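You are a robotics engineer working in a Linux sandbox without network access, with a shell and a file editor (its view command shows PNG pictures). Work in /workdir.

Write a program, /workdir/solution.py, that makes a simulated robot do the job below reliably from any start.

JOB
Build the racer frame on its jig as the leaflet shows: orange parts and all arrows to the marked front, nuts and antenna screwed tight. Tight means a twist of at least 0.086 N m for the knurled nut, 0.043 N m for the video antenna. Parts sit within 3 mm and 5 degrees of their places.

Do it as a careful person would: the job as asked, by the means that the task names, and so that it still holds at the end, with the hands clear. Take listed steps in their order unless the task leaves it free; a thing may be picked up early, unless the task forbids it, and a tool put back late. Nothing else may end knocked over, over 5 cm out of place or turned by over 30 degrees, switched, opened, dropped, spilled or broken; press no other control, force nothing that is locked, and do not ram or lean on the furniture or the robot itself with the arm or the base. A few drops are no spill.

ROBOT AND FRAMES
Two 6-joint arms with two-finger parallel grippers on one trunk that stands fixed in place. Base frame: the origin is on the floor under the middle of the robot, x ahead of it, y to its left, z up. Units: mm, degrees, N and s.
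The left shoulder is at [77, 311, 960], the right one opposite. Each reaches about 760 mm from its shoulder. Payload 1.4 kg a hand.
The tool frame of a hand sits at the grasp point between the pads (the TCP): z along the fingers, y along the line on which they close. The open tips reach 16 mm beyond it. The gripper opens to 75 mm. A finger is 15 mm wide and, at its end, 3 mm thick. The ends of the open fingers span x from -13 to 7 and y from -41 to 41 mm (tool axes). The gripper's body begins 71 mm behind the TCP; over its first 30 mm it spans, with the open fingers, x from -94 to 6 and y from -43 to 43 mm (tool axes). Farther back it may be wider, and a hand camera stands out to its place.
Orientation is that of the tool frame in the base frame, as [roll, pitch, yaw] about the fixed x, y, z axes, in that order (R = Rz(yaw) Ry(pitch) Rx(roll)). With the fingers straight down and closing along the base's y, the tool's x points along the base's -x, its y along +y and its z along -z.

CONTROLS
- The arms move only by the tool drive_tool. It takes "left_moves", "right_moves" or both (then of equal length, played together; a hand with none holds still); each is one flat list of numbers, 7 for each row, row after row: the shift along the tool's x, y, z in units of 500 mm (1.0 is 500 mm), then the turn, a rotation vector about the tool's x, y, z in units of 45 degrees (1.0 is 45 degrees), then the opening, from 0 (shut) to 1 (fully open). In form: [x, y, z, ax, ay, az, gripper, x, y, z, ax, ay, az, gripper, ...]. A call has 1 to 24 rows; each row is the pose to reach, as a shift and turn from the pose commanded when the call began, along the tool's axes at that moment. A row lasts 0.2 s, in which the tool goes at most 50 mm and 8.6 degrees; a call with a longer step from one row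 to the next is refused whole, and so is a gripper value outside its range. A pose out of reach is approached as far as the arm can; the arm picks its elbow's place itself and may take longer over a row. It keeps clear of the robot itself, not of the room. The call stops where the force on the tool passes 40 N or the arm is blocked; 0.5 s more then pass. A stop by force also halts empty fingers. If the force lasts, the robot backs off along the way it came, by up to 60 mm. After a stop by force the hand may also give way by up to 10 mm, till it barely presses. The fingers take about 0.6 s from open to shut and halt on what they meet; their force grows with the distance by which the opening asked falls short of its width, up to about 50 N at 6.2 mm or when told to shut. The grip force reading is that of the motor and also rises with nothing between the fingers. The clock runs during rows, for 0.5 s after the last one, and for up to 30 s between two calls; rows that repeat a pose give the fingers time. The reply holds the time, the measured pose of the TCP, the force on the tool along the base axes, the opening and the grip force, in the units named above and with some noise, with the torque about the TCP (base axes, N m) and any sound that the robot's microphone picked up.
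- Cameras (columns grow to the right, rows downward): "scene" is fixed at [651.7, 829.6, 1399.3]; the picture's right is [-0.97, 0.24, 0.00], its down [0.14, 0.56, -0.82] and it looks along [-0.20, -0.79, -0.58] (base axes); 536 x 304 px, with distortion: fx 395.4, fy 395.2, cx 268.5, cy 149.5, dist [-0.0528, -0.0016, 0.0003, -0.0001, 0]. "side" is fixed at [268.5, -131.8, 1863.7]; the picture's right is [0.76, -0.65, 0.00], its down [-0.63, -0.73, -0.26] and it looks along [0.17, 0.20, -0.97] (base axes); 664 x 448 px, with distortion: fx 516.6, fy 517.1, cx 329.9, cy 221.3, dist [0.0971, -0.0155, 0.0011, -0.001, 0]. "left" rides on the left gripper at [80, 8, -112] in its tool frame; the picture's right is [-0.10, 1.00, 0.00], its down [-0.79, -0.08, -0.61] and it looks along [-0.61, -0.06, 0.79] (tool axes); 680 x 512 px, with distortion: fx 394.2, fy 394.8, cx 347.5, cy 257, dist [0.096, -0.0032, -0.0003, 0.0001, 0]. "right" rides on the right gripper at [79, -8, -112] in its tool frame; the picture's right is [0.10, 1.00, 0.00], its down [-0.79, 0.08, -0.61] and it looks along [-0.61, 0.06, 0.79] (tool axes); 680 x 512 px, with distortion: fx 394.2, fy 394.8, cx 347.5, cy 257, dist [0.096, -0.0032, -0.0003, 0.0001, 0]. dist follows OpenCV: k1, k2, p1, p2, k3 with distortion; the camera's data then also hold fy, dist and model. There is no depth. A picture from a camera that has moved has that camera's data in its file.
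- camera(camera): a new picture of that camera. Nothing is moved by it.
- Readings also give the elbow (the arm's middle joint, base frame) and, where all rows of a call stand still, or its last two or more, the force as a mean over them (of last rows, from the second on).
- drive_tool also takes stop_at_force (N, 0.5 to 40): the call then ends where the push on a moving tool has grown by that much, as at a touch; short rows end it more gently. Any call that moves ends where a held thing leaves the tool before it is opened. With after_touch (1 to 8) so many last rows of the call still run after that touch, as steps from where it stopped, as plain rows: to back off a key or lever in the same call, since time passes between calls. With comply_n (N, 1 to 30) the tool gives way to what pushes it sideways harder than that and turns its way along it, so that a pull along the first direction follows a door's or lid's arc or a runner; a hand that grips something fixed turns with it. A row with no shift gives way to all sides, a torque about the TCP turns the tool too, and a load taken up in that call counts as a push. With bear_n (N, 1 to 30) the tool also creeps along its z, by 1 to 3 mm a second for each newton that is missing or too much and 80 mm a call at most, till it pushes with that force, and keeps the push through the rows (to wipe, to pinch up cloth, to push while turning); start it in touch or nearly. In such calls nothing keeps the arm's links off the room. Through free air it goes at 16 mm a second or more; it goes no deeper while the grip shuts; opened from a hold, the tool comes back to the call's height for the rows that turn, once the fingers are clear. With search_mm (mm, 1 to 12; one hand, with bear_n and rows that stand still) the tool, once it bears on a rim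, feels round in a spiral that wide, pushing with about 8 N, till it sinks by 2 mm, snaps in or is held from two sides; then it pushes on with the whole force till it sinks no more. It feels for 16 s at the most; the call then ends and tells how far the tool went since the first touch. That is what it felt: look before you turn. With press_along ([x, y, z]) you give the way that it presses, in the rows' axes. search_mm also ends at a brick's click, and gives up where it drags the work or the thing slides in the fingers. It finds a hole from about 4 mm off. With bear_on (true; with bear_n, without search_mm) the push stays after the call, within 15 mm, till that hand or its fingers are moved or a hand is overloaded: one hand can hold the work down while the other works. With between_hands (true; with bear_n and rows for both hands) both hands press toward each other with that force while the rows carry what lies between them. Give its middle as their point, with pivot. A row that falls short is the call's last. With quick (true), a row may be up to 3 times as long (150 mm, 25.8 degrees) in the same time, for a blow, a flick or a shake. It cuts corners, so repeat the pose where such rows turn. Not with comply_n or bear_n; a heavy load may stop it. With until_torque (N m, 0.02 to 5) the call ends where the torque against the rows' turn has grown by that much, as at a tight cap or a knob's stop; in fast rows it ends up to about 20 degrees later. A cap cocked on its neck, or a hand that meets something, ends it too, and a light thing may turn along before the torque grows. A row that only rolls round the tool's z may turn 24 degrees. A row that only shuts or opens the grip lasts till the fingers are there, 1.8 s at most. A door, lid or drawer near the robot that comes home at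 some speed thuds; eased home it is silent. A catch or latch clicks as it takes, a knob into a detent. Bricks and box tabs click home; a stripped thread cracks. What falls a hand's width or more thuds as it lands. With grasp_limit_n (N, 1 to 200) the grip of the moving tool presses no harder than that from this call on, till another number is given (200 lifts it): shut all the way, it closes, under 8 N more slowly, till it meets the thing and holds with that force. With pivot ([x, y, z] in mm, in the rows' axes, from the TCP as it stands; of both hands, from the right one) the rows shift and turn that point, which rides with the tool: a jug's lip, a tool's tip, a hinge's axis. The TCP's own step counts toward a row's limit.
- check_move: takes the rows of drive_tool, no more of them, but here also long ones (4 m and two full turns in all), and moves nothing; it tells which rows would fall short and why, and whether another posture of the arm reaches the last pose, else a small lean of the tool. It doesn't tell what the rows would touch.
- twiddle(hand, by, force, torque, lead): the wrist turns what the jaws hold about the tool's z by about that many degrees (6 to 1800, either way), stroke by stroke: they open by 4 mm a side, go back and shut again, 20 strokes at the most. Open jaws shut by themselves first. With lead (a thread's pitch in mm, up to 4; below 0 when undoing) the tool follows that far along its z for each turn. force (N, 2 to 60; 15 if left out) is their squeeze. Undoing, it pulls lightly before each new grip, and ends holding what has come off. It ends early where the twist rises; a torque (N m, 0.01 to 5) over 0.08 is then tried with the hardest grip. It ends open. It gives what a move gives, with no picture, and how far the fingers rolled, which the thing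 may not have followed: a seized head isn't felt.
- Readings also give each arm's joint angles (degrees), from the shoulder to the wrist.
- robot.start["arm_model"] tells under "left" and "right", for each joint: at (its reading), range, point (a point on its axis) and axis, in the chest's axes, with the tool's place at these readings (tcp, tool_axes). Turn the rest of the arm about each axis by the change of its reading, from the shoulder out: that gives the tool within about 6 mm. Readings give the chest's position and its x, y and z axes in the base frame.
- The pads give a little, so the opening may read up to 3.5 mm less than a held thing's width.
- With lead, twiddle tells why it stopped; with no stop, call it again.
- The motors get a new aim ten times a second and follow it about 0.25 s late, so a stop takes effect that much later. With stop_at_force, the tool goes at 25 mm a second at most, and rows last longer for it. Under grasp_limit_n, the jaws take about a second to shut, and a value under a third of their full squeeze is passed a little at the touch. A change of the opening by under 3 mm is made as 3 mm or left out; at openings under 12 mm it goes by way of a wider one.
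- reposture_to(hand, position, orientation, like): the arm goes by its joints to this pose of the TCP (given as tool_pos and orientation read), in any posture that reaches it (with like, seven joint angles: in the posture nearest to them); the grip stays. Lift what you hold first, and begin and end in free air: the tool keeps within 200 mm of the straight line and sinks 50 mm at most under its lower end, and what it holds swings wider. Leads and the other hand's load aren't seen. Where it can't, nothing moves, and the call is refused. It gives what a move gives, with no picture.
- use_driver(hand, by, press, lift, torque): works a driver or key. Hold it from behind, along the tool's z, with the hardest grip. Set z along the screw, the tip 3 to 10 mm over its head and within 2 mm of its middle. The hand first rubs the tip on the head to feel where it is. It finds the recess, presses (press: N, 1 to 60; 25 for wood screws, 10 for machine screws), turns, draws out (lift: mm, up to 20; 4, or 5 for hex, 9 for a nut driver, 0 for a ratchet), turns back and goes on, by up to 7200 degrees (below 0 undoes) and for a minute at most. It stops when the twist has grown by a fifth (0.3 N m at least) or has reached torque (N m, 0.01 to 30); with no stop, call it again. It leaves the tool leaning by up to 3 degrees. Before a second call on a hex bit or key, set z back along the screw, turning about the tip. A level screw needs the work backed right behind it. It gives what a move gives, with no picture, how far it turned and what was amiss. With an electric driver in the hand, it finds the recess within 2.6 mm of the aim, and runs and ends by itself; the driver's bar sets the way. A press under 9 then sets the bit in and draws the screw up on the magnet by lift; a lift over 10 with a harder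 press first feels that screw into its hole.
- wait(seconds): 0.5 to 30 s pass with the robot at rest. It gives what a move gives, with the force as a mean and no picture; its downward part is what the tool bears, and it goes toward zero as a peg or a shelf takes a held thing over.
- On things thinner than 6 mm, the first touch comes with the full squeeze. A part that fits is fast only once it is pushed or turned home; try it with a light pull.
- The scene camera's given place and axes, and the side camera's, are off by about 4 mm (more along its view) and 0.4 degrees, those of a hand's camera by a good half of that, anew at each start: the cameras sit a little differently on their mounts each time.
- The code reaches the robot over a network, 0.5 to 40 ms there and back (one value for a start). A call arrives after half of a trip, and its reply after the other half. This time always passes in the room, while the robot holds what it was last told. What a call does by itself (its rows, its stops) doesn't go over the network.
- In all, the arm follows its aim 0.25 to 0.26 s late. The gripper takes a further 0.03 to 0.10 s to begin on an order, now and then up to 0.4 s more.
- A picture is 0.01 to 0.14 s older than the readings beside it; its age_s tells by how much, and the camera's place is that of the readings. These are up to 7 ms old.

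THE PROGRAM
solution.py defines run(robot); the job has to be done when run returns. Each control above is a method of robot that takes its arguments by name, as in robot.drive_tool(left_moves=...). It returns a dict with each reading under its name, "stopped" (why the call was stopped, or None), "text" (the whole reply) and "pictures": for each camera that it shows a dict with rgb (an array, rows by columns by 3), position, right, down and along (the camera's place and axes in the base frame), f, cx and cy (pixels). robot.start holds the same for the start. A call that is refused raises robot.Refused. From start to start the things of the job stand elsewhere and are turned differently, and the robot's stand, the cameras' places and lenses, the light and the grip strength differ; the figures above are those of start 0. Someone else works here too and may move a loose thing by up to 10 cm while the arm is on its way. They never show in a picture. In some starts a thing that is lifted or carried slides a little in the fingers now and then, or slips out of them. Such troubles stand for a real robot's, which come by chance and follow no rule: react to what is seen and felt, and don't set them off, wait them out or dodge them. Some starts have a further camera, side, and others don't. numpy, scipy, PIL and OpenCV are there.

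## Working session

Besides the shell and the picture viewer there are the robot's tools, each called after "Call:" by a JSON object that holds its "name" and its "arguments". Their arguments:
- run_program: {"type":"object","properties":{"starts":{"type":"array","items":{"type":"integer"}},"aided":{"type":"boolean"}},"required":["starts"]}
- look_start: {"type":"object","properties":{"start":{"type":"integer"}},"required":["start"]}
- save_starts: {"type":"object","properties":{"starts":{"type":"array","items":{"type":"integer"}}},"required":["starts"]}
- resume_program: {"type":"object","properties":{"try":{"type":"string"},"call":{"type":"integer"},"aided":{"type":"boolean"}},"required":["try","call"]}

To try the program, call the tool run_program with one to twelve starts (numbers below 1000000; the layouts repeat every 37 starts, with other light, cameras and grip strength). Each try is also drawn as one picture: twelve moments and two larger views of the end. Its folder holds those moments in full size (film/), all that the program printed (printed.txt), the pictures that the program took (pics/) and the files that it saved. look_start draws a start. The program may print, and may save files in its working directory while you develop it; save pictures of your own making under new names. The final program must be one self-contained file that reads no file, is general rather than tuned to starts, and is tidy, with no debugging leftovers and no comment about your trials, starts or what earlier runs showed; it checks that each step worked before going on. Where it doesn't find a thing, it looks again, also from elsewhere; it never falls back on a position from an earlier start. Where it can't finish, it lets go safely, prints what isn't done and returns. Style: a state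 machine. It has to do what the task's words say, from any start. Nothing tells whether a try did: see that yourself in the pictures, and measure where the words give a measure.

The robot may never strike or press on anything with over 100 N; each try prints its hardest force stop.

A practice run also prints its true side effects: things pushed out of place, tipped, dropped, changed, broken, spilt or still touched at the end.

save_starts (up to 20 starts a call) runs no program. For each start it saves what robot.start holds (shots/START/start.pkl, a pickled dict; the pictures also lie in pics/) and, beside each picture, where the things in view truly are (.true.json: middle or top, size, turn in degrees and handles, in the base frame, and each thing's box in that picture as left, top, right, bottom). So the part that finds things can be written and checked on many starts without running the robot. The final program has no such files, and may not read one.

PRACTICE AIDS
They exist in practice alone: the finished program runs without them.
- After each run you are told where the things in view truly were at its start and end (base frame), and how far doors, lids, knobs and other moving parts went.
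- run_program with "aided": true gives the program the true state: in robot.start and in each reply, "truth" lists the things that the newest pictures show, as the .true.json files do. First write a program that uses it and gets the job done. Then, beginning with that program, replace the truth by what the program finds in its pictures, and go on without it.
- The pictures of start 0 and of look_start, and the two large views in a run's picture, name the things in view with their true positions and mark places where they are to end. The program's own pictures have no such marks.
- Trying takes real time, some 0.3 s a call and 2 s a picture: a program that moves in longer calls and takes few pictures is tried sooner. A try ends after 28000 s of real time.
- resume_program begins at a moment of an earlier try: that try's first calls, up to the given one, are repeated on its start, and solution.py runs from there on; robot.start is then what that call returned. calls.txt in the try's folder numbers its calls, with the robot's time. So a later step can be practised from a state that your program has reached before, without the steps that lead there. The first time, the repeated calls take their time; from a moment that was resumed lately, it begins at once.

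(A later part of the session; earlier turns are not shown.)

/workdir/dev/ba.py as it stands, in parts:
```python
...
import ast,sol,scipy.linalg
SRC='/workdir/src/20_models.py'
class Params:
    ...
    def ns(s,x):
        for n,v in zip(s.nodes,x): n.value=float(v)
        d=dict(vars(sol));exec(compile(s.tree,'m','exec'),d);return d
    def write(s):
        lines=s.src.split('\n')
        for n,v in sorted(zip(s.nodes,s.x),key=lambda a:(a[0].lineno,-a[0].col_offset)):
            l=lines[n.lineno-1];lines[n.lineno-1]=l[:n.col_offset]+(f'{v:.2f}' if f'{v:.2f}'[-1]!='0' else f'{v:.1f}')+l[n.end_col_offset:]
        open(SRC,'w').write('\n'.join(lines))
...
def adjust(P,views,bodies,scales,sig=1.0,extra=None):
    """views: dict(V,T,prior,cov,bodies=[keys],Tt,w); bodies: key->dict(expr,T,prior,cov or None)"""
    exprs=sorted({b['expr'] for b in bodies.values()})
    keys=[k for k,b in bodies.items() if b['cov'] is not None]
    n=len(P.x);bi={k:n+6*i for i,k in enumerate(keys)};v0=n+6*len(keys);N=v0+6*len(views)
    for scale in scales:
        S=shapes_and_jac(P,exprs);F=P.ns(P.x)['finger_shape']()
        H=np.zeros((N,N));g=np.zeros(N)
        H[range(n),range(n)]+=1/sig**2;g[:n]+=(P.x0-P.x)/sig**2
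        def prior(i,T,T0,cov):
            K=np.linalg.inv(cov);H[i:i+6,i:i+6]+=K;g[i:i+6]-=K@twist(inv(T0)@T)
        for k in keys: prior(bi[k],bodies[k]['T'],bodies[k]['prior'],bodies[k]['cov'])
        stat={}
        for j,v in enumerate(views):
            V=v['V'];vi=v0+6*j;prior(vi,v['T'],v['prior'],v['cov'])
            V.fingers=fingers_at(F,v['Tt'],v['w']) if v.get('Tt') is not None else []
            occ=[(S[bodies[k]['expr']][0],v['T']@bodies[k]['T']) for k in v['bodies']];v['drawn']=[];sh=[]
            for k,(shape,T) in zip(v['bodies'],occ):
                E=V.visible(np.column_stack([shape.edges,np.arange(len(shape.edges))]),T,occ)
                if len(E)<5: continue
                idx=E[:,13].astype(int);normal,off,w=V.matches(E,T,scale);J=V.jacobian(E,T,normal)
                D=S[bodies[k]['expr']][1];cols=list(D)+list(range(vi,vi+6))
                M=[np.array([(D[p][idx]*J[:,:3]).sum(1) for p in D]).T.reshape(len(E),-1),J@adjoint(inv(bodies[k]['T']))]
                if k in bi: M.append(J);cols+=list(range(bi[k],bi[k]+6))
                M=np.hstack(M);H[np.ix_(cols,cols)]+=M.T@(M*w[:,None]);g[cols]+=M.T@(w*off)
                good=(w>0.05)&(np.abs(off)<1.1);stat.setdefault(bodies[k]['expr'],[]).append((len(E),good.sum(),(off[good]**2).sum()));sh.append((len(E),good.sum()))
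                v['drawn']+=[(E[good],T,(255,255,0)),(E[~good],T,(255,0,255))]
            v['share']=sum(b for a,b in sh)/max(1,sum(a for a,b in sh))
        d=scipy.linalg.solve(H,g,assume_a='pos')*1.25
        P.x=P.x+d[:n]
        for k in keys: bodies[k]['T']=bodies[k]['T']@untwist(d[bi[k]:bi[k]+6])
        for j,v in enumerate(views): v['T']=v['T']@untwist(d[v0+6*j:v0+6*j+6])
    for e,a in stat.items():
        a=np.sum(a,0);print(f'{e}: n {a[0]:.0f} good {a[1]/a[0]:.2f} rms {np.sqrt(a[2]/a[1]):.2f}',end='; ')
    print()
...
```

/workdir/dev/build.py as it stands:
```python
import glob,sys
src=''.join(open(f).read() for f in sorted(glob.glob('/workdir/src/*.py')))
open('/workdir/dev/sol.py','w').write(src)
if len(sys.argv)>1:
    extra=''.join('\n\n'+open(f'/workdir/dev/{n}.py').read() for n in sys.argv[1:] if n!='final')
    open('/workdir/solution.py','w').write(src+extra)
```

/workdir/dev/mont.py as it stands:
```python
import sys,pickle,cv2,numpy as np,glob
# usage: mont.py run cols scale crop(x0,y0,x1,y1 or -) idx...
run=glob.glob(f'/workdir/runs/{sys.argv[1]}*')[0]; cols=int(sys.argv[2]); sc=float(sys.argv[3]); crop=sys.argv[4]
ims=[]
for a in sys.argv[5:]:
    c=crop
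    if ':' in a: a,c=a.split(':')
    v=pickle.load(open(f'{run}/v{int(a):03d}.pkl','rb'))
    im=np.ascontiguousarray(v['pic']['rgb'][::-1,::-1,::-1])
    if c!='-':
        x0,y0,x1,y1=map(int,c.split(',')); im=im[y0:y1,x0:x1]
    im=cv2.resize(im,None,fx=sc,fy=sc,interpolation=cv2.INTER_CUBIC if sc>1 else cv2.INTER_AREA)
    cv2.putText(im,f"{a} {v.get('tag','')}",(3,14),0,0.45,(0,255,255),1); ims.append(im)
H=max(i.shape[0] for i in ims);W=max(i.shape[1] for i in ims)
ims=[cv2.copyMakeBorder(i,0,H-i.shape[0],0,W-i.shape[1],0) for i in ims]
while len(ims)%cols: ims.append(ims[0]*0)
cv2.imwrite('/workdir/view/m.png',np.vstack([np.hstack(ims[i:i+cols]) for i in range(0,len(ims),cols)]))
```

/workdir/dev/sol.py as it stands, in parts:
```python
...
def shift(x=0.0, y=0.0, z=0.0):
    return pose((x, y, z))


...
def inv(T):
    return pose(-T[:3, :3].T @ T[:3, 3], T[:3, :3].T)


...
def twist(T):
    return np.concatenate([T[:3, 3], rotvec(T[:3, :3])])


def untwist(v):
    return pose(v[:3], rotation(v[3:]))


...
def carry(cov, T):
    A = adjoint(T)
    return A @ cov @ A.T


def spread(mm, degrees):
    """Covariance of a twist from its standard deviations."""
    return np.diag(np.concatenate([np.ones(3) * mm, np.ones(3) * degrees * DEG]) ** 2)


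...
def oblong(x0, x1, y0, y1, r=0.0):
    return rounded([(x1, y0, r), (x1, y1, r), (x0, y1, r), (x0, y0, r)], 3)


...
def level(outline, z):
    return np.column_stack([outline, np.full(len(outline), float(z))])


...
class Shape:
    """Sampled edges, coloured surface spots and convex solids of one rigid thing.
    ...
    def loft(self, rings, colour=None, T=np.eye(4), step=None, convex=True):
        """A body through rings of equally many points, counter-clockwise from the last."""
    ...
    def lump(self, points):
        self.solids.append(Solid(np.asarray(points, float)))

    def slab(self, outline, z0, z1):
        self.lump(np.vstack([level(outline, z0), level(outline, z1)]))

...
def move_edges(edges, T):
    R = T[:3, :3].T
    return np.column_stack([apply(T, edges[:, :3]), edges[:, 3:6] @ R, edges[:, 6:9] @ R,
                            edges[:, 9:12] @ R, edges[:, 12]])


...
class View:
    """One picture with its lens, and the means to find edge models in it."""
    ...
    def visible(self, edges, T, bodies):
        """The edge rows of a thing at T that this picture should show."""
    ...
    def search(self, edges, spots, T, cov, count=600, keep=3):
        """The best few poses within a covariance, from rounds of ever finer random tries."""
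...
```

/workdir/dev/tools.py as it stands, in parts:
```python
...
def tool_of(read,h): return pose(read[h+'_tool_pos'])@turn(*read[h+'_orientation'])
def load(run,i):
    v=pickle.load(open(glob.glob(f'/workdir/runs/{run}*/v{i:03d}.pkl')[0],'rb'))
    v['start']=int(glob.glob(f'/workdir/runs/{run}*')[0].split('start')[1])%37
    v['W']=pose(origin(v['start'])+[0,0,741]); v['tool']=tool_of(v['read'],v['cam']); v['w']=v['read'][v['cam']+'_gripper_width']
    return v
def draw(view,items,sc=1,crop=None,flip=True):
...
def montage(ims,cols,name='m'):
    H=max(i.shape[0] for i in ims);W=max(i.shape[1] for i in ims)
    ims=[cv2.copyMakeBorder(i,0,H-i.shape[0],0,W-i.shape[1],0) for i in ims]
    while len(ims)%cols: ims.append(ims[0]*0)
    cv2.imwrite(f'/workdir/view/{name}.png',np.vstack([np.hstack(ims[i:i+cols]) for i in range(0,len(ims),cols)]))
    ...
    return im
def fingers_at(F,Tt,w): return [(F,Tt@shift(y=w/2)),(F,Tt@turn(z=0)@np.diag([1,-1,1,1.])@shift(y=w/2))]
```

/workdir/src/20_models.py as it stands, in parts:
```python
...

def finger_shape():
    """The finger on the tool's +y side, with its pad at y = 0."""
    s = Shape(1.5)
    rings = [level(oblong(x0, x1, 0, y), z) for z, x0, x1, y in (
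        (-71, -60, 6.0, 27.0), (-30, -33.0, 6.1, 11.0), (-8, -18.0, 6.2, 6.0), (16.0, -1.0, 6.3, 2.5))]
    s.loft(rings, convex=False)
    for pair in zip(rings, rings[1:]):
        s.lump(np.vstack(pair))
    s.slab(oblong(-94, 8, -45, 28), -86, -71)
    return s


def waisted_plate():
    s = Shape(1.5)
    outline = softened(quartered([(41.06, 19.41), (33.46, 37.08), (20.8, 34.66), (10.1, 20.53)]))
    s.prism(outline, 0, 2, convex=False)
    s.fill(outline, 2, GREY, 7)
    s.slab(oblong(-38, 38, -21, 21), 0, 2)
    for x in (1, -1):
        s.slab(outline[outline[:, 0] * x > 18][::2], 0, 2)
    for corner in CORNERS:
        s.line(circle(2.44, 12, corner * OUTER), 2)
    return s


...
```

View /workdir/view/m.png

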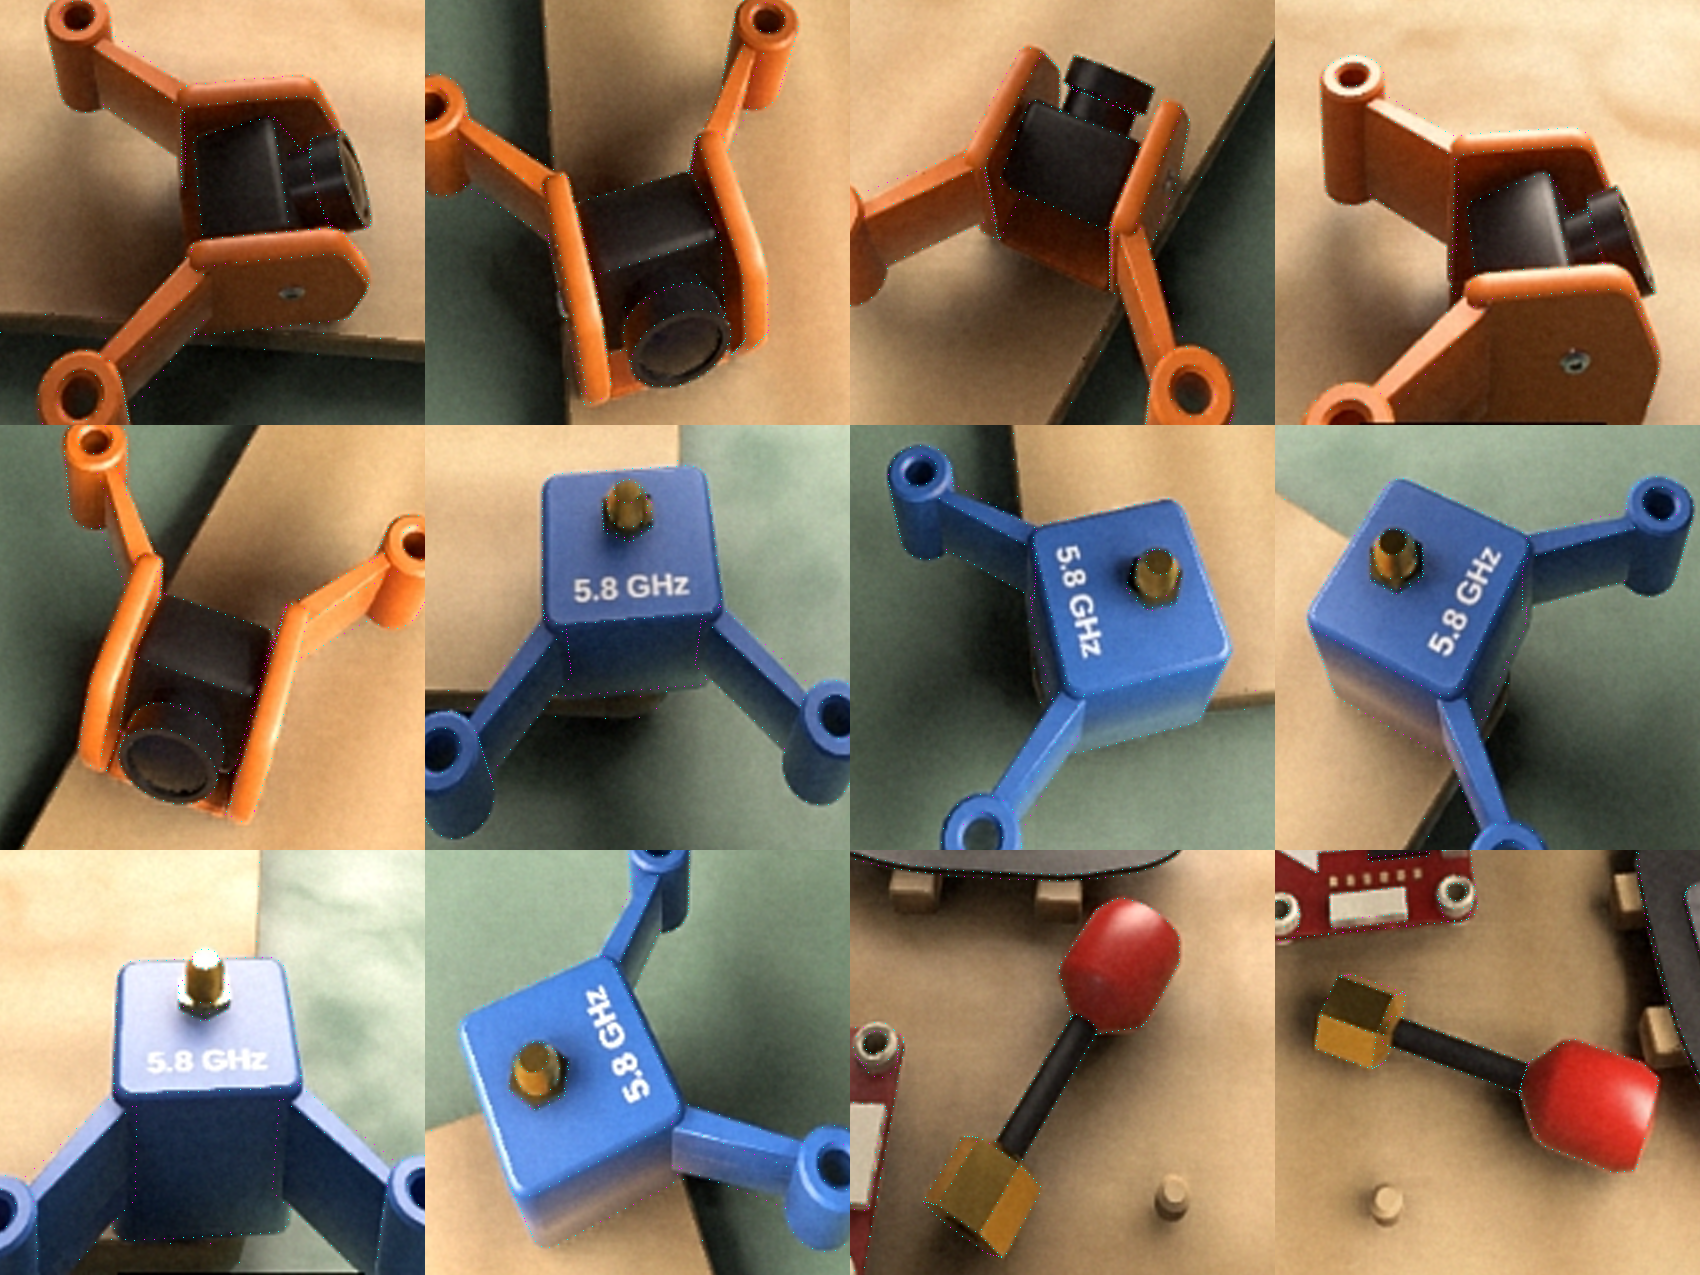

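```bash
cd /workdir; cat > dev/t6.py <<'E'
from ba import *
F=finger_shape();ims=[]
for run in ('007_start16','007_start27'):
  for f in sorted(glob.glob(f'runs/{run}/v*.pkl'))[19:]:
    v=load(run,int(f[-7:-4]));print(run[-2:],f[-7:-4],v['cam'],v['tag'],v['w'],end=' | ')
    if 'own' in v['tag'] or 1: pass
E
python3 dev/t6.py; python3 dev/mont.py 007_start16 4 0.62 - $(seq 19 $(( $(ls runs/007_start16/v*.pkl | wc -l) - 1 )))
```

```text
16 019 left prof 75.0 | 16 020 left prof 75.0 | 16 021 right shut 0.0 | 16 022 left prof 75.0 | 16 023 right g.3 22.1 | 16 024 left prof 75.0 | 16 025 right g.6 45.0 | 16 026 left prof 75.0 | 16 027 right g1 75.0 | 16 028 left prof 75.0 | 27 019 left prof 75.0 | 27 020 left prof 75.0 | 27 021 right shut 0.0 | 27 022 left prof 75.0 | 27 023 right g.3 22.1 | 27 024 left prof 75.0 | 27 025 right g.6 45.0 | 27 026 left prof 75.0 | 27 027 right g1 75.0 | 27 028 left prof 75.0 | 
```

View /workdir/view/m.png

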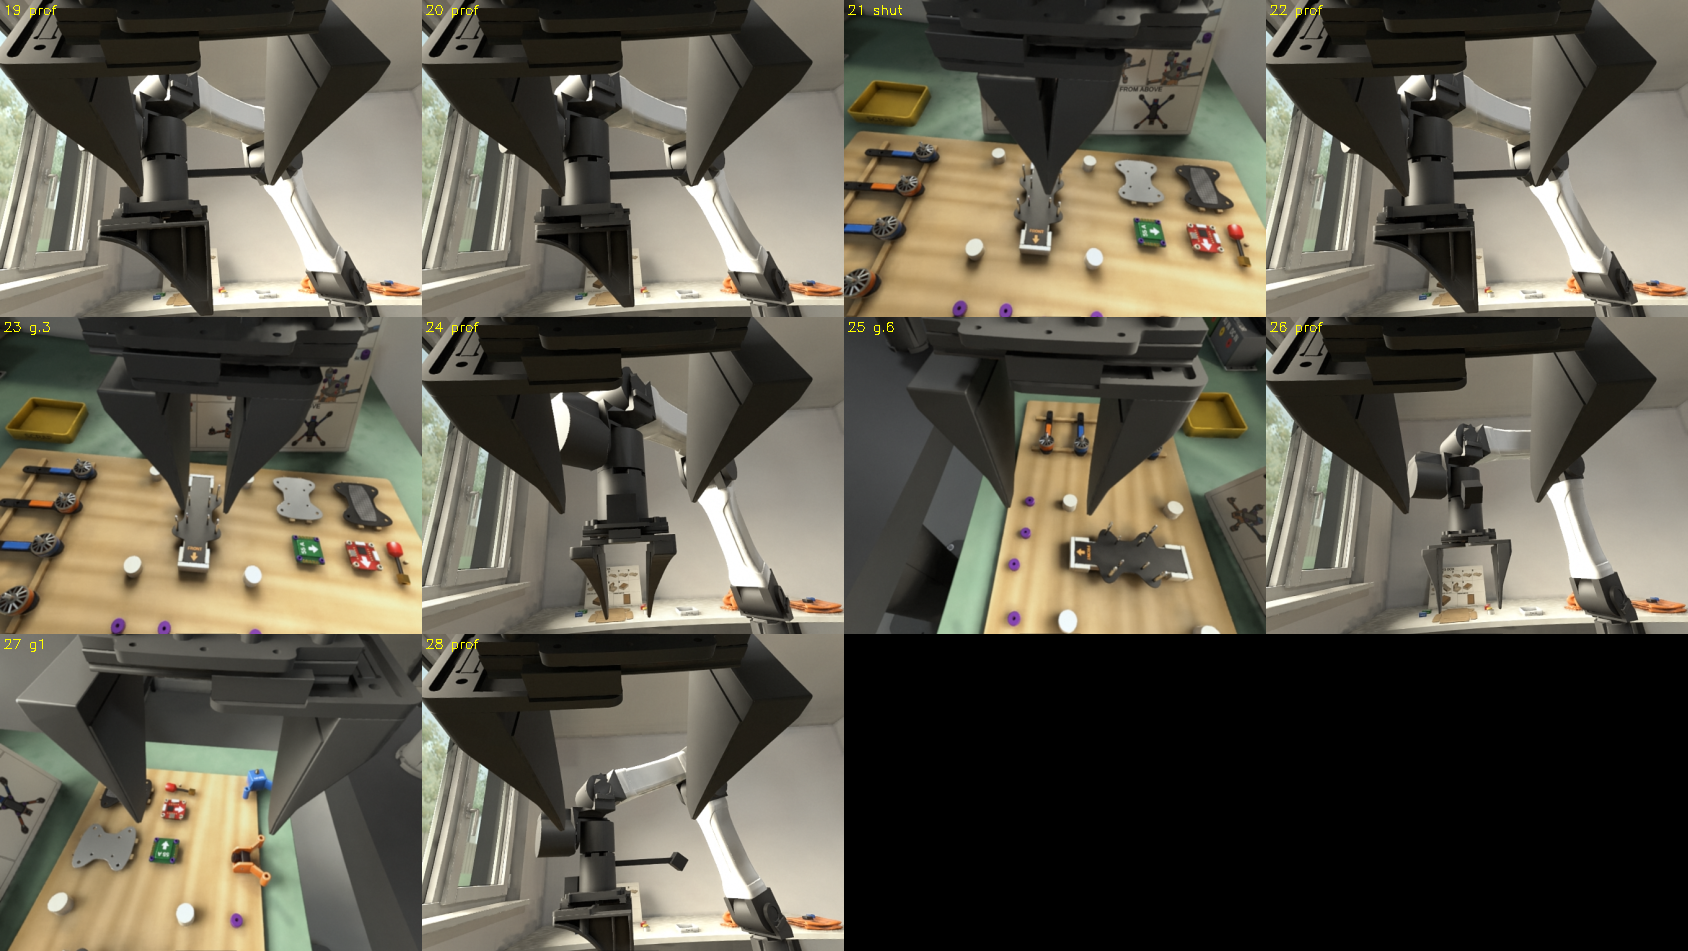

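```bash
cd /workdir; python3 - <<'E'
s=open('src/20_models.py').read()
i=s.index('def finger_shape');j=s.index('def waisted_plate')
s=s[:i]+'''def finger_shape(side):
    """The finger on the tool's +y or -y side, with its pad at y = 0."""
    s = Shape(1.5)
    rings = [level(oblong(x0, x1, *sorted((side * inside, side * outside))), z) for z, x0, x1, inside, outside in (
        (-62, -62.0, 6.0, 0.01, 24.0), (-45, -46.0, 6.0, 0.01, 17.0), (-28, -32.0, 6.0, 0.01, 11.0),
        (-8, -18.0, 6.0, 0.01, 6.0), (4, -9.5, 6.0, 0.01, 4.2), (16.0, -1.0, 6.0, 0.01, 2.5))]
    s.loft(rings, convex=False)
    s.edges = s.edges[(np.abs(s.edges[:, 5]) > 0.3) & (s.edges[:, 2] > -48) | (s.edges[:, 2] > 14)]
    for pair in zip(rings, rings[1:]):
        s.lump(np.vstack(pair))
    s.slab(oblong(-94, 8, *sorted((-side * 45, side * 28))), -86, -62)
    return s


'''+s[j:]
open('src/20_models.py','w').write(s)
s=open('dev/tools.py').read()
s=s[:s.index('def fingers_at')]+"def fingers_at(F,Tt,w): return [(F[0],Tt@shift(y=w/2)),(F[1],Tt@shift(y=-w/2))]\n"
open('dev/tools.py','w').write(s)
s=open('dev/ba.py').read()
s=s.replace("F=P.ns(P.x)['finger_shape']()","F=[P.ns(P.x)['finger_shape'](k) for k in (1,-1)]")
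open('dev/ba.py','w').write(s)
E
python3 dev/build.py; cat > dev/t8.py <<'E'
from ba import *
bodies={};views=[];F=[finger_shape(1),finger_shape(-1)]
def add(pic,tool,w,name):
    V=View(pic);T0=inv(V.given)@tool;keys=[]
    for k in (1,-1):
        bodies[k,w]=dict(expr=f'finger_shape({k})',T=shift(y=k*w/2),cov=None);keys.append((k,w))
    cov=carry(spread(2.5,.25),inv(T0));occ=fingers_at(F,T0,w)
    E=np.vstack([move_edges(V.visible(s.edges,t,occ),inv(T0)@t) for s,t in occ])
    T=V.search(E,np.zeros((0,7)),T0,cov,1500)[0];V._maps={}
    views.append(dict(V=V,T=T,prior=T0,cov=cov,bodies=keys,name=name))
for s in range(0,24):
    st=pickle.load(open(f'shots/{s}/start.pkl','rb'))
    for h in('left','right'): add(st['pictures'][h],tool_of(st,h),75,(s,h))
for run in ('007_start16','007_start27','007_start24','007_start34'):
    for i in (21,23,25,27):
        try: v=load(run,i)
        except Exception: continue
        if v['cam']=='right': add(v['pic'],v['tool'],v['w'],(run,i))
P=Params(['finger_shape'])
t=time.time();adjust(P,views,bodies,(4,4,3,3,2.5,2,2,1.5,1.5,1.2,1,1,1,1),sig=1.5);print(time.time()-t);P.write()
D=np.array([twist(inv(v['prior'])@v['T']) for v in views])*[1,1,1,57,57,57]
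print(D[0:48:2].mean(0),D[1:48:2].mean(0),D[:48].std(0));print(np.array([v['share'] for v in views]))
for v,d in list(zip(views,D))[48:]: print(v['name'],d)
montage([draw(v['V'],v['drawn'],1.5,(60,190,620,460)) for v in (views[0],views[3],views[8],views[48],views[49],views[54])],2)
E
python3 dev/t8.py; grep -A6 'def finger_shape' src/20_models.py
```

```text
finger_shape(1): n 8574 good 0.88 rms 0.26; finger_shape(-1): n 8568 good 0.90 rms 0.28; 
7.038497447967529
[-0.54  0.32 -4.56  0.11 -0.03  0.05] [-1.52 -0.02 -2.76  0.   -0.01  0.  ] [2.23 1.12 2.54 0.14 0.11 0.1 ]
[0.9  0.95 0.93 0.91 0.92 0.88 0.84 0.89 0.88 0.95 0.96 0.88 0.89 0.96 0.9  0.84 0.97 0.88 0.94 0.95 0.92 0.95 0.95 0.9  0.9  0.89 0.88 0.77 0.94 0.84 0.95 0.9  0.9  0.91 0.9  0.96 0.9  0.96 0.95
 0.88 0.94 0.81 0.84 0.96 0.85 0.82 0.95 0.95 0.69 0.83 0.89 0.92 0.65 0.88 0.91 0.92 0.77 0.87 0.91 0.86 0.74 0.9  0.79 0.89]
('007_start16', 21) [ 0.54  0.29 -1.27 -0.15 -0.24  0.03]
('007_start16', 23) [ 5.1  -0.26 -8.49 -0.21 -0.46 -0.07]
('007_start16', 25) [ 3.63 -0.79 -5.36 -0.02 -0.34  0.08]
('007_start16', 27) [ 2.76 -0.34 -3.3  -0.25 -0.18  0.13]
('007_start27', 21) [-0.5   1.14 -5.09 -0.16 -0.1   0.01]
('007_start27', 23) [  4.44   0.5  -11.71  -0.29  -0.08  -0.12]
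('007_start27', 25) [ 1.87  0.44 -8.39 -0.05 -0.11 -0.2 ]
('007_start27', 27) [ 1.66  0.94 -6.06 -0.1   0.37 -0.02]
('007_start24', 21) [-1.3   1.12 -2.65 -0.01 -0.26 -0.  ]
('007_start24', 23) [ 2.98  0.43 -8.84 -0.08 -0.41  0.07]
('007_start24', 25) [ 0.72  0.79 -5.19 -0.04 -0.08  0.2 ]
('007_start24', 27) [-0.82  1.33 -3.53 -0.13 -0.04  0.18]
('007_start34', 21) [-4.3   0.77 -4.71 -0.02 -0.31 -0.01]
('007_start34', 23) [  0.31   0.26 -10.88   0.01  -0.44   0.1 ]
('007_start34', 25) [-2.38  0.7  -6.59  0.13 -0.12  0.12]
('007_start34', 27) [-3.68  0.74 -4.73 -0.08 -0.05  0.15]
def finger_shape(side):
    """The finger on the tool's +y or -y side, with its pad at y = 0."""
    s = Shape(1.5)
    rings = [level(oblong(x0, x1, *sorted((side * inside, side * outside))), z) for z, x0, x1, inside, outside in (
        (-62, -62.0, 9.69, 2.47, 24.94), (-45, -49.73, 8.91, 1.87, 20.62), (-28, -42.07, 8.72, 0.97, 13.67),
        (-8, -25.45, 8.07, 0.09, 6.22), (4, -13.88, 8.51, -0.76, 3.98), (16.7, -2.64, 8.1, -0.68, 1.95))]
    s.loft(rings, convex=False)
```

View /workdir/view/m.png

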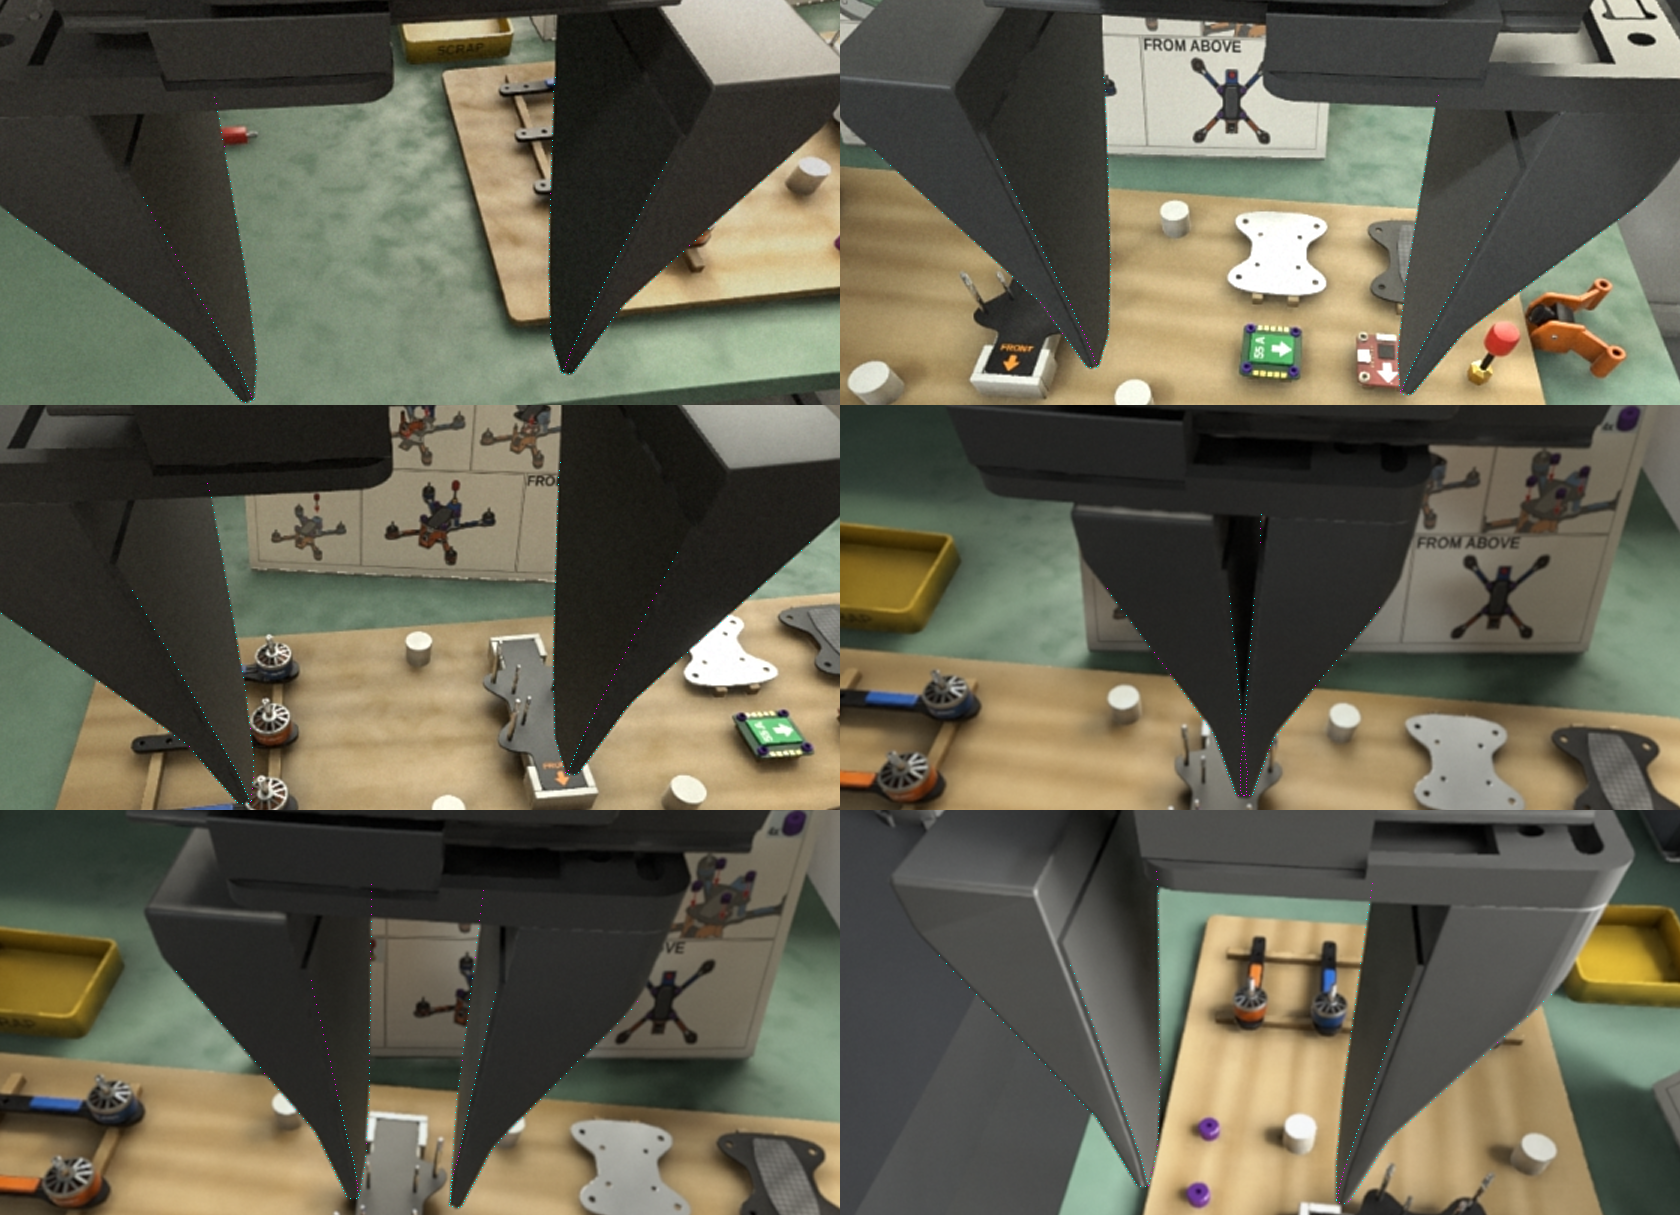

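```bash
cd /workdir; python3 - <<'E'
s=open('dev/ba.py').read()
s=s.replace("V=v['V'];vi=v0+6*j;prior(vi,v['T'],v['prior'],v['cov'])","V=v['V'];vi=v0+6*j;prior(vi,v['T'],v['prior'],v['cov']);vi=v0+6*v.get('tie',j)")
s=s.replace("for j,v in enumerate(views): v['T']=v['T']@untwist(d[v0+6*j:v0+6*j+6])","for j,v in enumerate(views): v['T']=v['T']@untwist(d[v0+6*j:v0+6*j+6]) if v.get('tie',j)==j else views[v['tie']]['T']")
s=s.replace("        d=scipy.linalg.solve","        if extra: extra(H,g,v0)\n        d=scipy.linalg.solve")
open('dev/ba.py','w').write(s)
s=open('src/20_models.py').read()
i=s.index('        (-62, -62.0');j=s.index('    s.loft(rings, convex=False)\n    s.edges')
s=s[:i]+'''        (-62, -62.0, 6.5, 3.0, 24.0), (-45, -48.0, 6.5, 2.4, 19.0), (-28, -38.0, 6.5, 1.6, 13.0),
        (-8, -22.0, 6.5, 0.8, 6.2), (4, -12.0, 6.5, 0.4, 4.2), (12.0, -5.0, 6.5, 0.1, 3.0), (16.0, 0.0, 6.5, 0.01, 2.2))]
'''+s[j:]
open('src/20_models.py','w').write(s)
s=open('dev/t8.py').read()
s=s.replace("for i in (21,23,25,27):","first=len(views)\n    for i in (27,21,23,25):").replace("v['w'],(run,i))","v['w'],(run,i));views[-1]['tie']=first;views[-1]['T']=views[first]['T']")
s=s.replace("range(0,24)","range(0,37)").replace("48","74").replace("views[49],views[54]","views[75],views[80]")
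s=s.replace("P=Params","""def extra(H,g,v0):
    A=np.zeros((6,len(g)));r=np.zeros(6)
    for j,v in enumerate(views[:74]): A[:,v0+6*j:v0+6*j+6]=np.eye(6)/74;r+=twist(inv(v['prior'])@v['T'])/74
    K=np.linalg.inv(spread(.02,.005));H+=A.T@K@A;g-=A.T@K@r
P=Params""").replace("sig=1.5","sig=2,extra=extra").replace("(4,4,3,3,","(5,5,4,4,4,3,3,3,3,")
open('dev/t8.py','w').write(s)
E
python3 dev/build.py; python3 dev/t8.py; grep -A6 'def finger_shape' src/20_models.py
```

```text
finger_shape(1): n 11840 good 0.86 rms 0.28; finger_shape(-1): n 11735 good 0.88 rms 0.29; 
17.785756826400757
[ 0.23  0.14 -0.79  0.07 -0.02  0.01] [-0.23  0.3   0.73 -0.05  0.02 -0.03] [2.24 1.36 2.49 0.13 0.11 0.1 ]
[0.91 0.94 0.93 0.92 0.92 0.88 0.83 0.89 0.88 0.96 0.96 0.89 0.89 0.95 0.89 0.84 0.98 0.88 0.95 0.96 0.93 0.97 0.97 0.9  0.92 0.87 0.89 0.78 0.94 0.84 0.94 0.89 0.91 0.91 0.9  0.96 0.88 0.97 0.96
 0.88 0.93 0.8  0.84 0.97 0.86 0.81 0.96 0.94 0.83 0.83 0.96 0.88 0.92 0.93 0.86 0.89 0.86 0.78 0.91 0.93 0.95 0.83 0.88 0.88 0.87 0.91 0.88 0.94 0.84 0.87 0.88 0.83 0.93 0.84 0.93 0.12 0.82 0.92
 0.91 0.12 0.92 0.84 0.85 0.15 0.88 0.92 0.89 0.11 0.92 0.82]
('007_start16', 27) [ 3.82 -0.15  0.43 -0.19 -0.22  0.12]
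('007_start16', 21) [ 3.32  0.3   0.41 -0.16 -0.3   0.11]
('007_start16', 23) [ 3.2   0.28  0.39 -0.13 -0.32  0.18]
('007_start16', 25) [ 3.66 -0.48  0.26 -0.06 -0.33  0.12]
('007_start27', 27) [ 2.73  1.13 -2.43 -0.05  0.35 -0.02]
('007_start27', 21) [ 2.16  1.23 -2.75 -0.21  0.33 -0.03]
('007_start27', 23) [ 2.42  1.13 -2.59 -0.26  0.37 -0.16]
('007_start27', 25) [ 1.96  0.83 -3.14 -0.19  0.06 -0.05]
('007_start24', 27) [ 0.14  1.57  0.28 -0.09 -0.06  0.2 ]
('007_start24', 21) [0.72 1.25 0.47 0.04 0.02 0.26]
('007_start24', 23) [ 0.54  1.1   0.85  0.02 -0.05  0.24]
('007_start24', 25) [ 0.86  1.13  0.21 -0.    0.05  0.27]
('007_start34', 27) [-2.65  0.98 -1.08 -0.01 -0.1   0.17]
('007_start34', 21) [-2.75  0.95 -0.96  0.05 -0.09  0.18]
('007_start34', 23) [-2.47  0.9  -1.07  0.07 -0.11  0.22]
('007_start34', 25) [-2.62  1.02 -0.66  0.06  0.05  0.14]
def finger_shape(side):
    """The finger on the tool's +y or -y side, with its pad at y = 0."""
    s = Shape(1.5)
    rings = [level(oblong(x0, x1, *sorted((side * inside, side * outside))), z) for z, x0, x1, inside, outside in (
        (-62, -62.0, 7.57, 3.06, 25.92), (-45, -48.31, 5.86, 2.86, 21.42), (-28, -44.1, 6.06, 1.74, 13.95),
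        (-8, -28.34, 5.04, 1.02, 7.15), (4, -16.18, 5.75, 0.08, 4.8), (15.6, -5.71, 5.46, 0.16, 2.83), (15.92, -1.21, 1.78, 0.17, 2.2))]
    s.loft(rings, convex=False)
```

View /workdir/view/m.png

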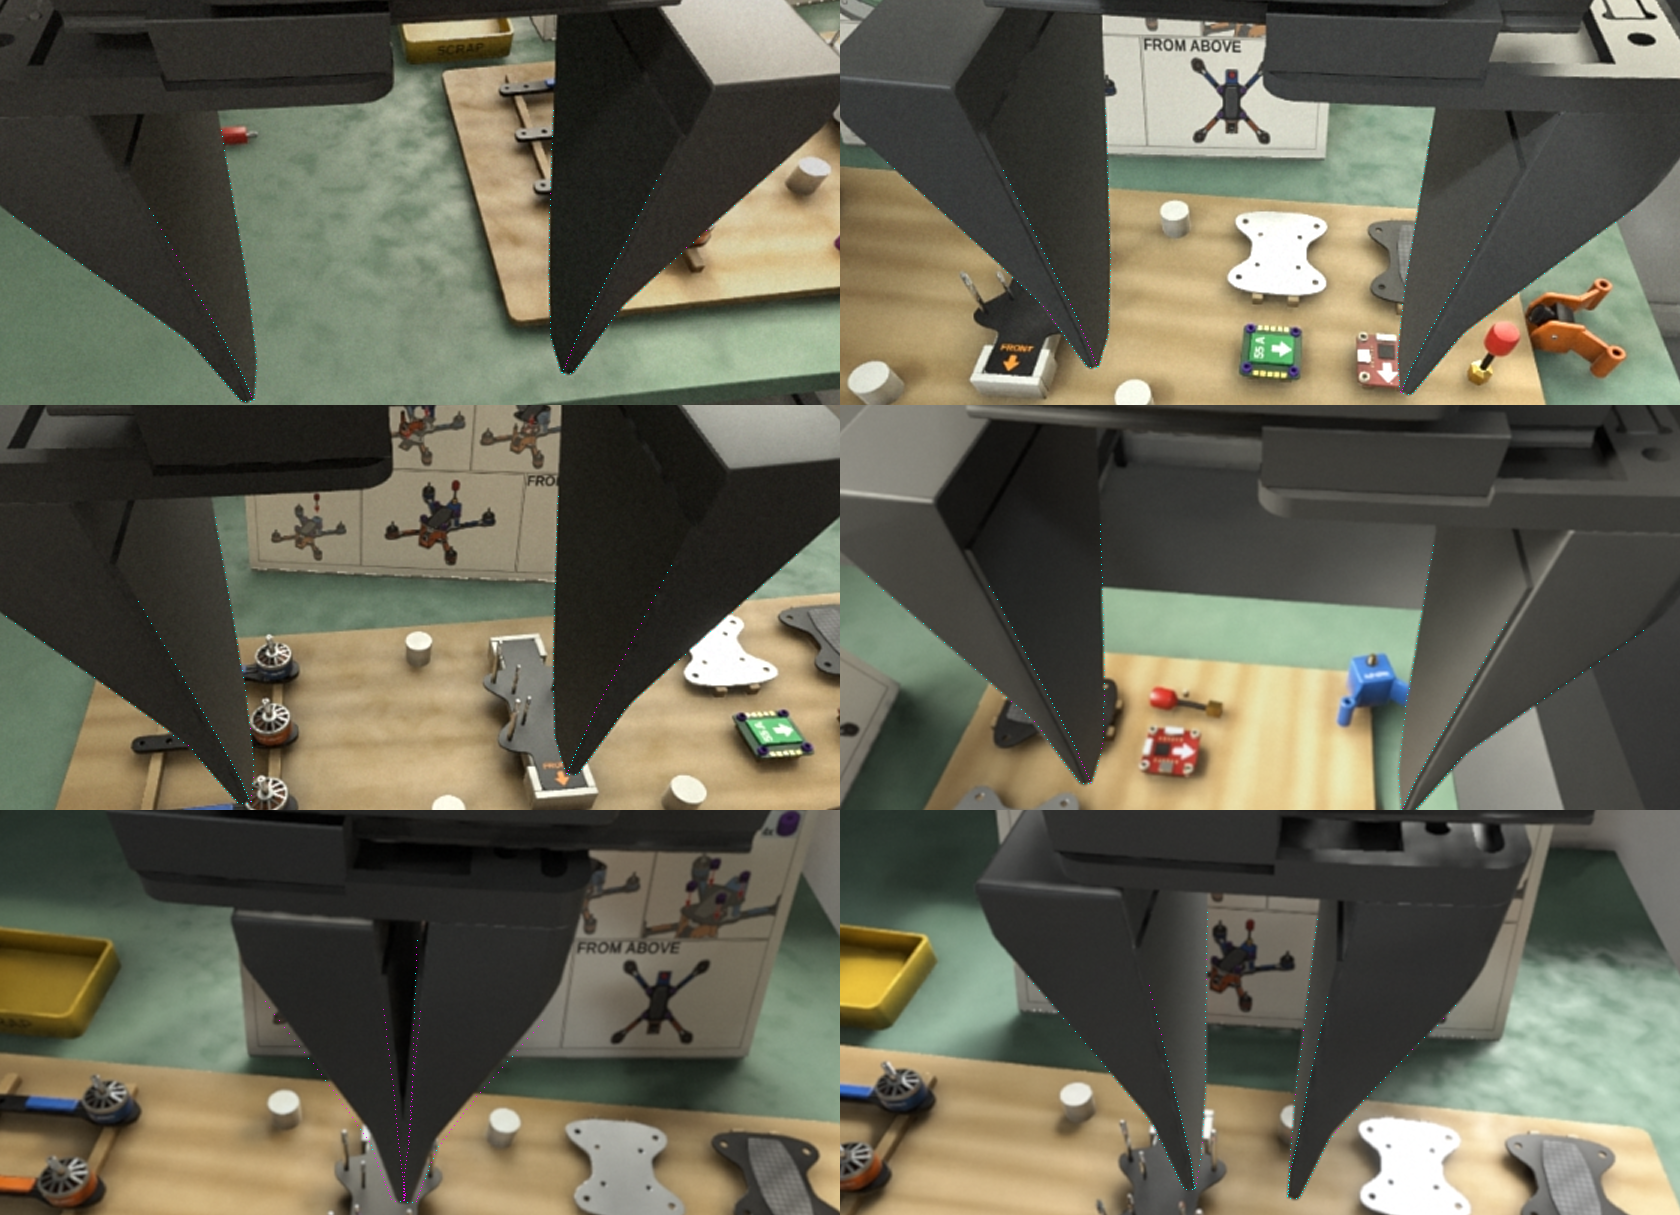

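```bash
cd /workdir; python3 - <<'E'
import re
s=open('src/20_models.py').read()
s=s.replace("(15.6, -5.71, 5.46, 0.16, 2.83), (15.92, -1.21, 1.78, 0.17, 2.2)","(13, -8.0, 5.5, 0.15, 3.2), (16, -4.5, 5.0, 0.17, 2.5)")
open('src/20_models.py','w').write(s)
s=open('dev/t8.py').read()
s=s.replace("(27,21,23,25)","(27,23,25)").replace("(5,5,4,4,4,3,3,3,3,","(3,").replace("sig=2,","sig=.5,")
open('dev/t8.py','w').write(s)
E
python3 dev/build.py; python3 dev/t8.py | head -3; grep -A5 'def finger_shape' src/20_models.py | tail -2
python3 - <<'E'
import sys;sys.path.insert(0,'dev')
from tools import *
np.set_printoptions(precision=3)
for s in (0,5):
  st=pickle.load(open(f'shots/{s}/start.pkl','rb'));print(st['chest position'],st['chest axes'])
  for h in ('left','right')[:2-s//5]:
    m=st['arm_model'][h]
    for k in m: print(h,k,m[k])
    G=View(st['pictures'][h]).given;print(twist(inv(tool_of(st,h))@G), st['pictures'][h]['position'],st['pictures'][h]['right'])
print(st['pictures']['left'].keys())
ims=[pickle.load(open(f'shots/{s}/start.pkl','rb'))['pictures']['scene']['rgb'][...,::-1] for s in range(0,36,3)]
montage(ims,3)
E
```

```text
finger_shape(1): n 11446 good 0.89 rms 0.27; finger_shape(-1): n 11436 good 0.90 rms 0.28; 
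9.986687421798706
[ 0.23  0.14 -0.8   0.07 -0.02  0.01] [-0.23  0.3   0.73 -0.05  0.02 -0.03] [2.24 1.36 2.49 0.13 0.11 0.1 ]
        (-62, -62.0, 7.56, 3.06, 25.94), (-45, -48.33, 5.84, 2.87, 21.44), (-28, -44.19, 6.03, 1.75, 13.99),
        (-8, -28.43, 5.02, 1.04, 7.17), (4, -16.22, 5.7, 0.09, 4.84), (13, -8.17, 5.69, 0.16, 3.15), (16, -5.35, 5.22, 0.21, 2.9))]
[0.2, -0.1, 960.0] [[1.0, 0.0004, 0.0], [-0.0004, 1.0, 0.0], [0.0, 0.0, 1.0]]
left at [-33.95, 4.63, 0.0, 101.19, 73.6, 90.66, -34.02]
left range [[-148.0, 173.0], [-88.0, 118.0], [0.0, 0.0], [2.0, 175.0], [-88.0, 88.0], [2.0, 178.0], [-118.0, 118.0]]
left point [[60.0, 300.0, -40.9], [76.6, 311.1, 0.0], [76.6, 311.1, 0.0], [94.3, 323.1, 263.1], [303.4, 463.9, 254.1], [336.8, 486.4, 180.5], [304.1, 464.8, 144.8]]
left axis [[0.0, 0.0, -1.0], [-0.5585, 0.8295, 0.0], [0.0, 0.0, 0.0], [-0.5585, 0.8295, 0.0], [-0.5585, 0.8295, 0.0], [0.8294, 0.5585, 0.0101], [-0.002, -0.0151, 0.9999]]
left slides [False, False, False, False, False, False, False]
left tcp [260.3, 466.9, 13.7]
left tool_axes [[-1.0, 0.0011, -0.0019], [0.0011, 0.9999, 0.0151], [0.002, 0.0151, -0.9999]]
[  78.604    7.868 -112.528   -0.497   -0.548    1.602] [ 181.4  473.1 1086.4] [0.098 0.995 0.016]
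right at [-32.68, 4.95, 0.0, 100.98, 73.72, 90.62, -32.51]
right range [[-148.0, 173.0], [-88.0, 118.0], [0.0, 0.0], [2.0, 175.0], [-88.0, 88.0], [2.0, 178.0], [-118.0, 118.0]]
right point [[60.0, -300.0, -40.9], [76.8, -310.8, 0.0], [76.8, -310.8, 0.0], [96.0, -323.1, 263.0], [308.2, -459.2, 253.5], [341.8, -480.8, 179.7], [308.5, -459.9, 144.2]]
right axis [[0.0, 0.0, 1.0], [0.54, 0.8417, 0.0], [0.0, 0.0, 0.0], [0.54, 0.8417, 0.0], [0.54, 0.8417, 0.0], [-0.8417, 0.54, -0.0062], [-0.0006, -0.0124, -0.9999]]
right slides [False, False, False, False, False, False, False]
right tcp [264.4, -461.4, 13.2]
right tool_axes [[-1.0, 0.0031, 0.0006], [0.0031, 0.9999, -0.0124], [-0.0006, -0.0124, -0.9999]]
[  79.978   -7.845 -111.712   -0.535   -0.483    1.415] [ 184.7 -467.5 1085. ] [-0.095  0.995 -0.011]
[0.1, 0.1, 959.9] [[1.0, 0.0, 0.0], [0.0, 1.0, 0.0], [0.0, 0.0, 1.0]]
left at [-23.9, 5.5, 0.0, 99.97, 74.18, 90.54, -23.65]
left range [[-148.0, 173.0], [-88.0, 118.0], [0.0, 0.0], [2.0, 175.0], [-88.0, 88.0], [2.0, 178.0], [-118.0, 118.0]]
left point [[60.0, 300.0, -40.9], [78.3, 308.1, 0.0], [78.3, 308.1, 0.0], [101.4, 318.3, 262.8], [331.9, 420.5, 255.2], [368.5, 436.7, 181.5], [332.4, 421.1, 145.9]]
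left axis [[0.0, 0.0, -1.0], [-0.4052, 0.9142, 0.0], [0.0, 0.0, 0.0], [-0.4052, 0.9142, 0.0], [-0.4052, 0.9142, 0.0], [0.9142, 0.4052, 0.0061], [-0.0017, -0.0111, 0.9999]]
left slides [False, False, False, False, False, False, False]
left tcp [288.6, 422.4, 14.9]
left tool_axes [[-1.0, -0.0045, -0.0018], [-0.0045, 0.9999, 0.0111], [0.0017, 0.0111, -0.9999]]
[  78.667    8.488 -112.155   -0.498   -0.549    1.603] [ 209.7  429.4 1087.2] [0.094 0.996 0.011]
dict_keys(['position', 'right', 'down', 'along', 'f', 'cx', 'cy', 'fy', 'dist', 'model', 'age_s', 'rgb'])
```

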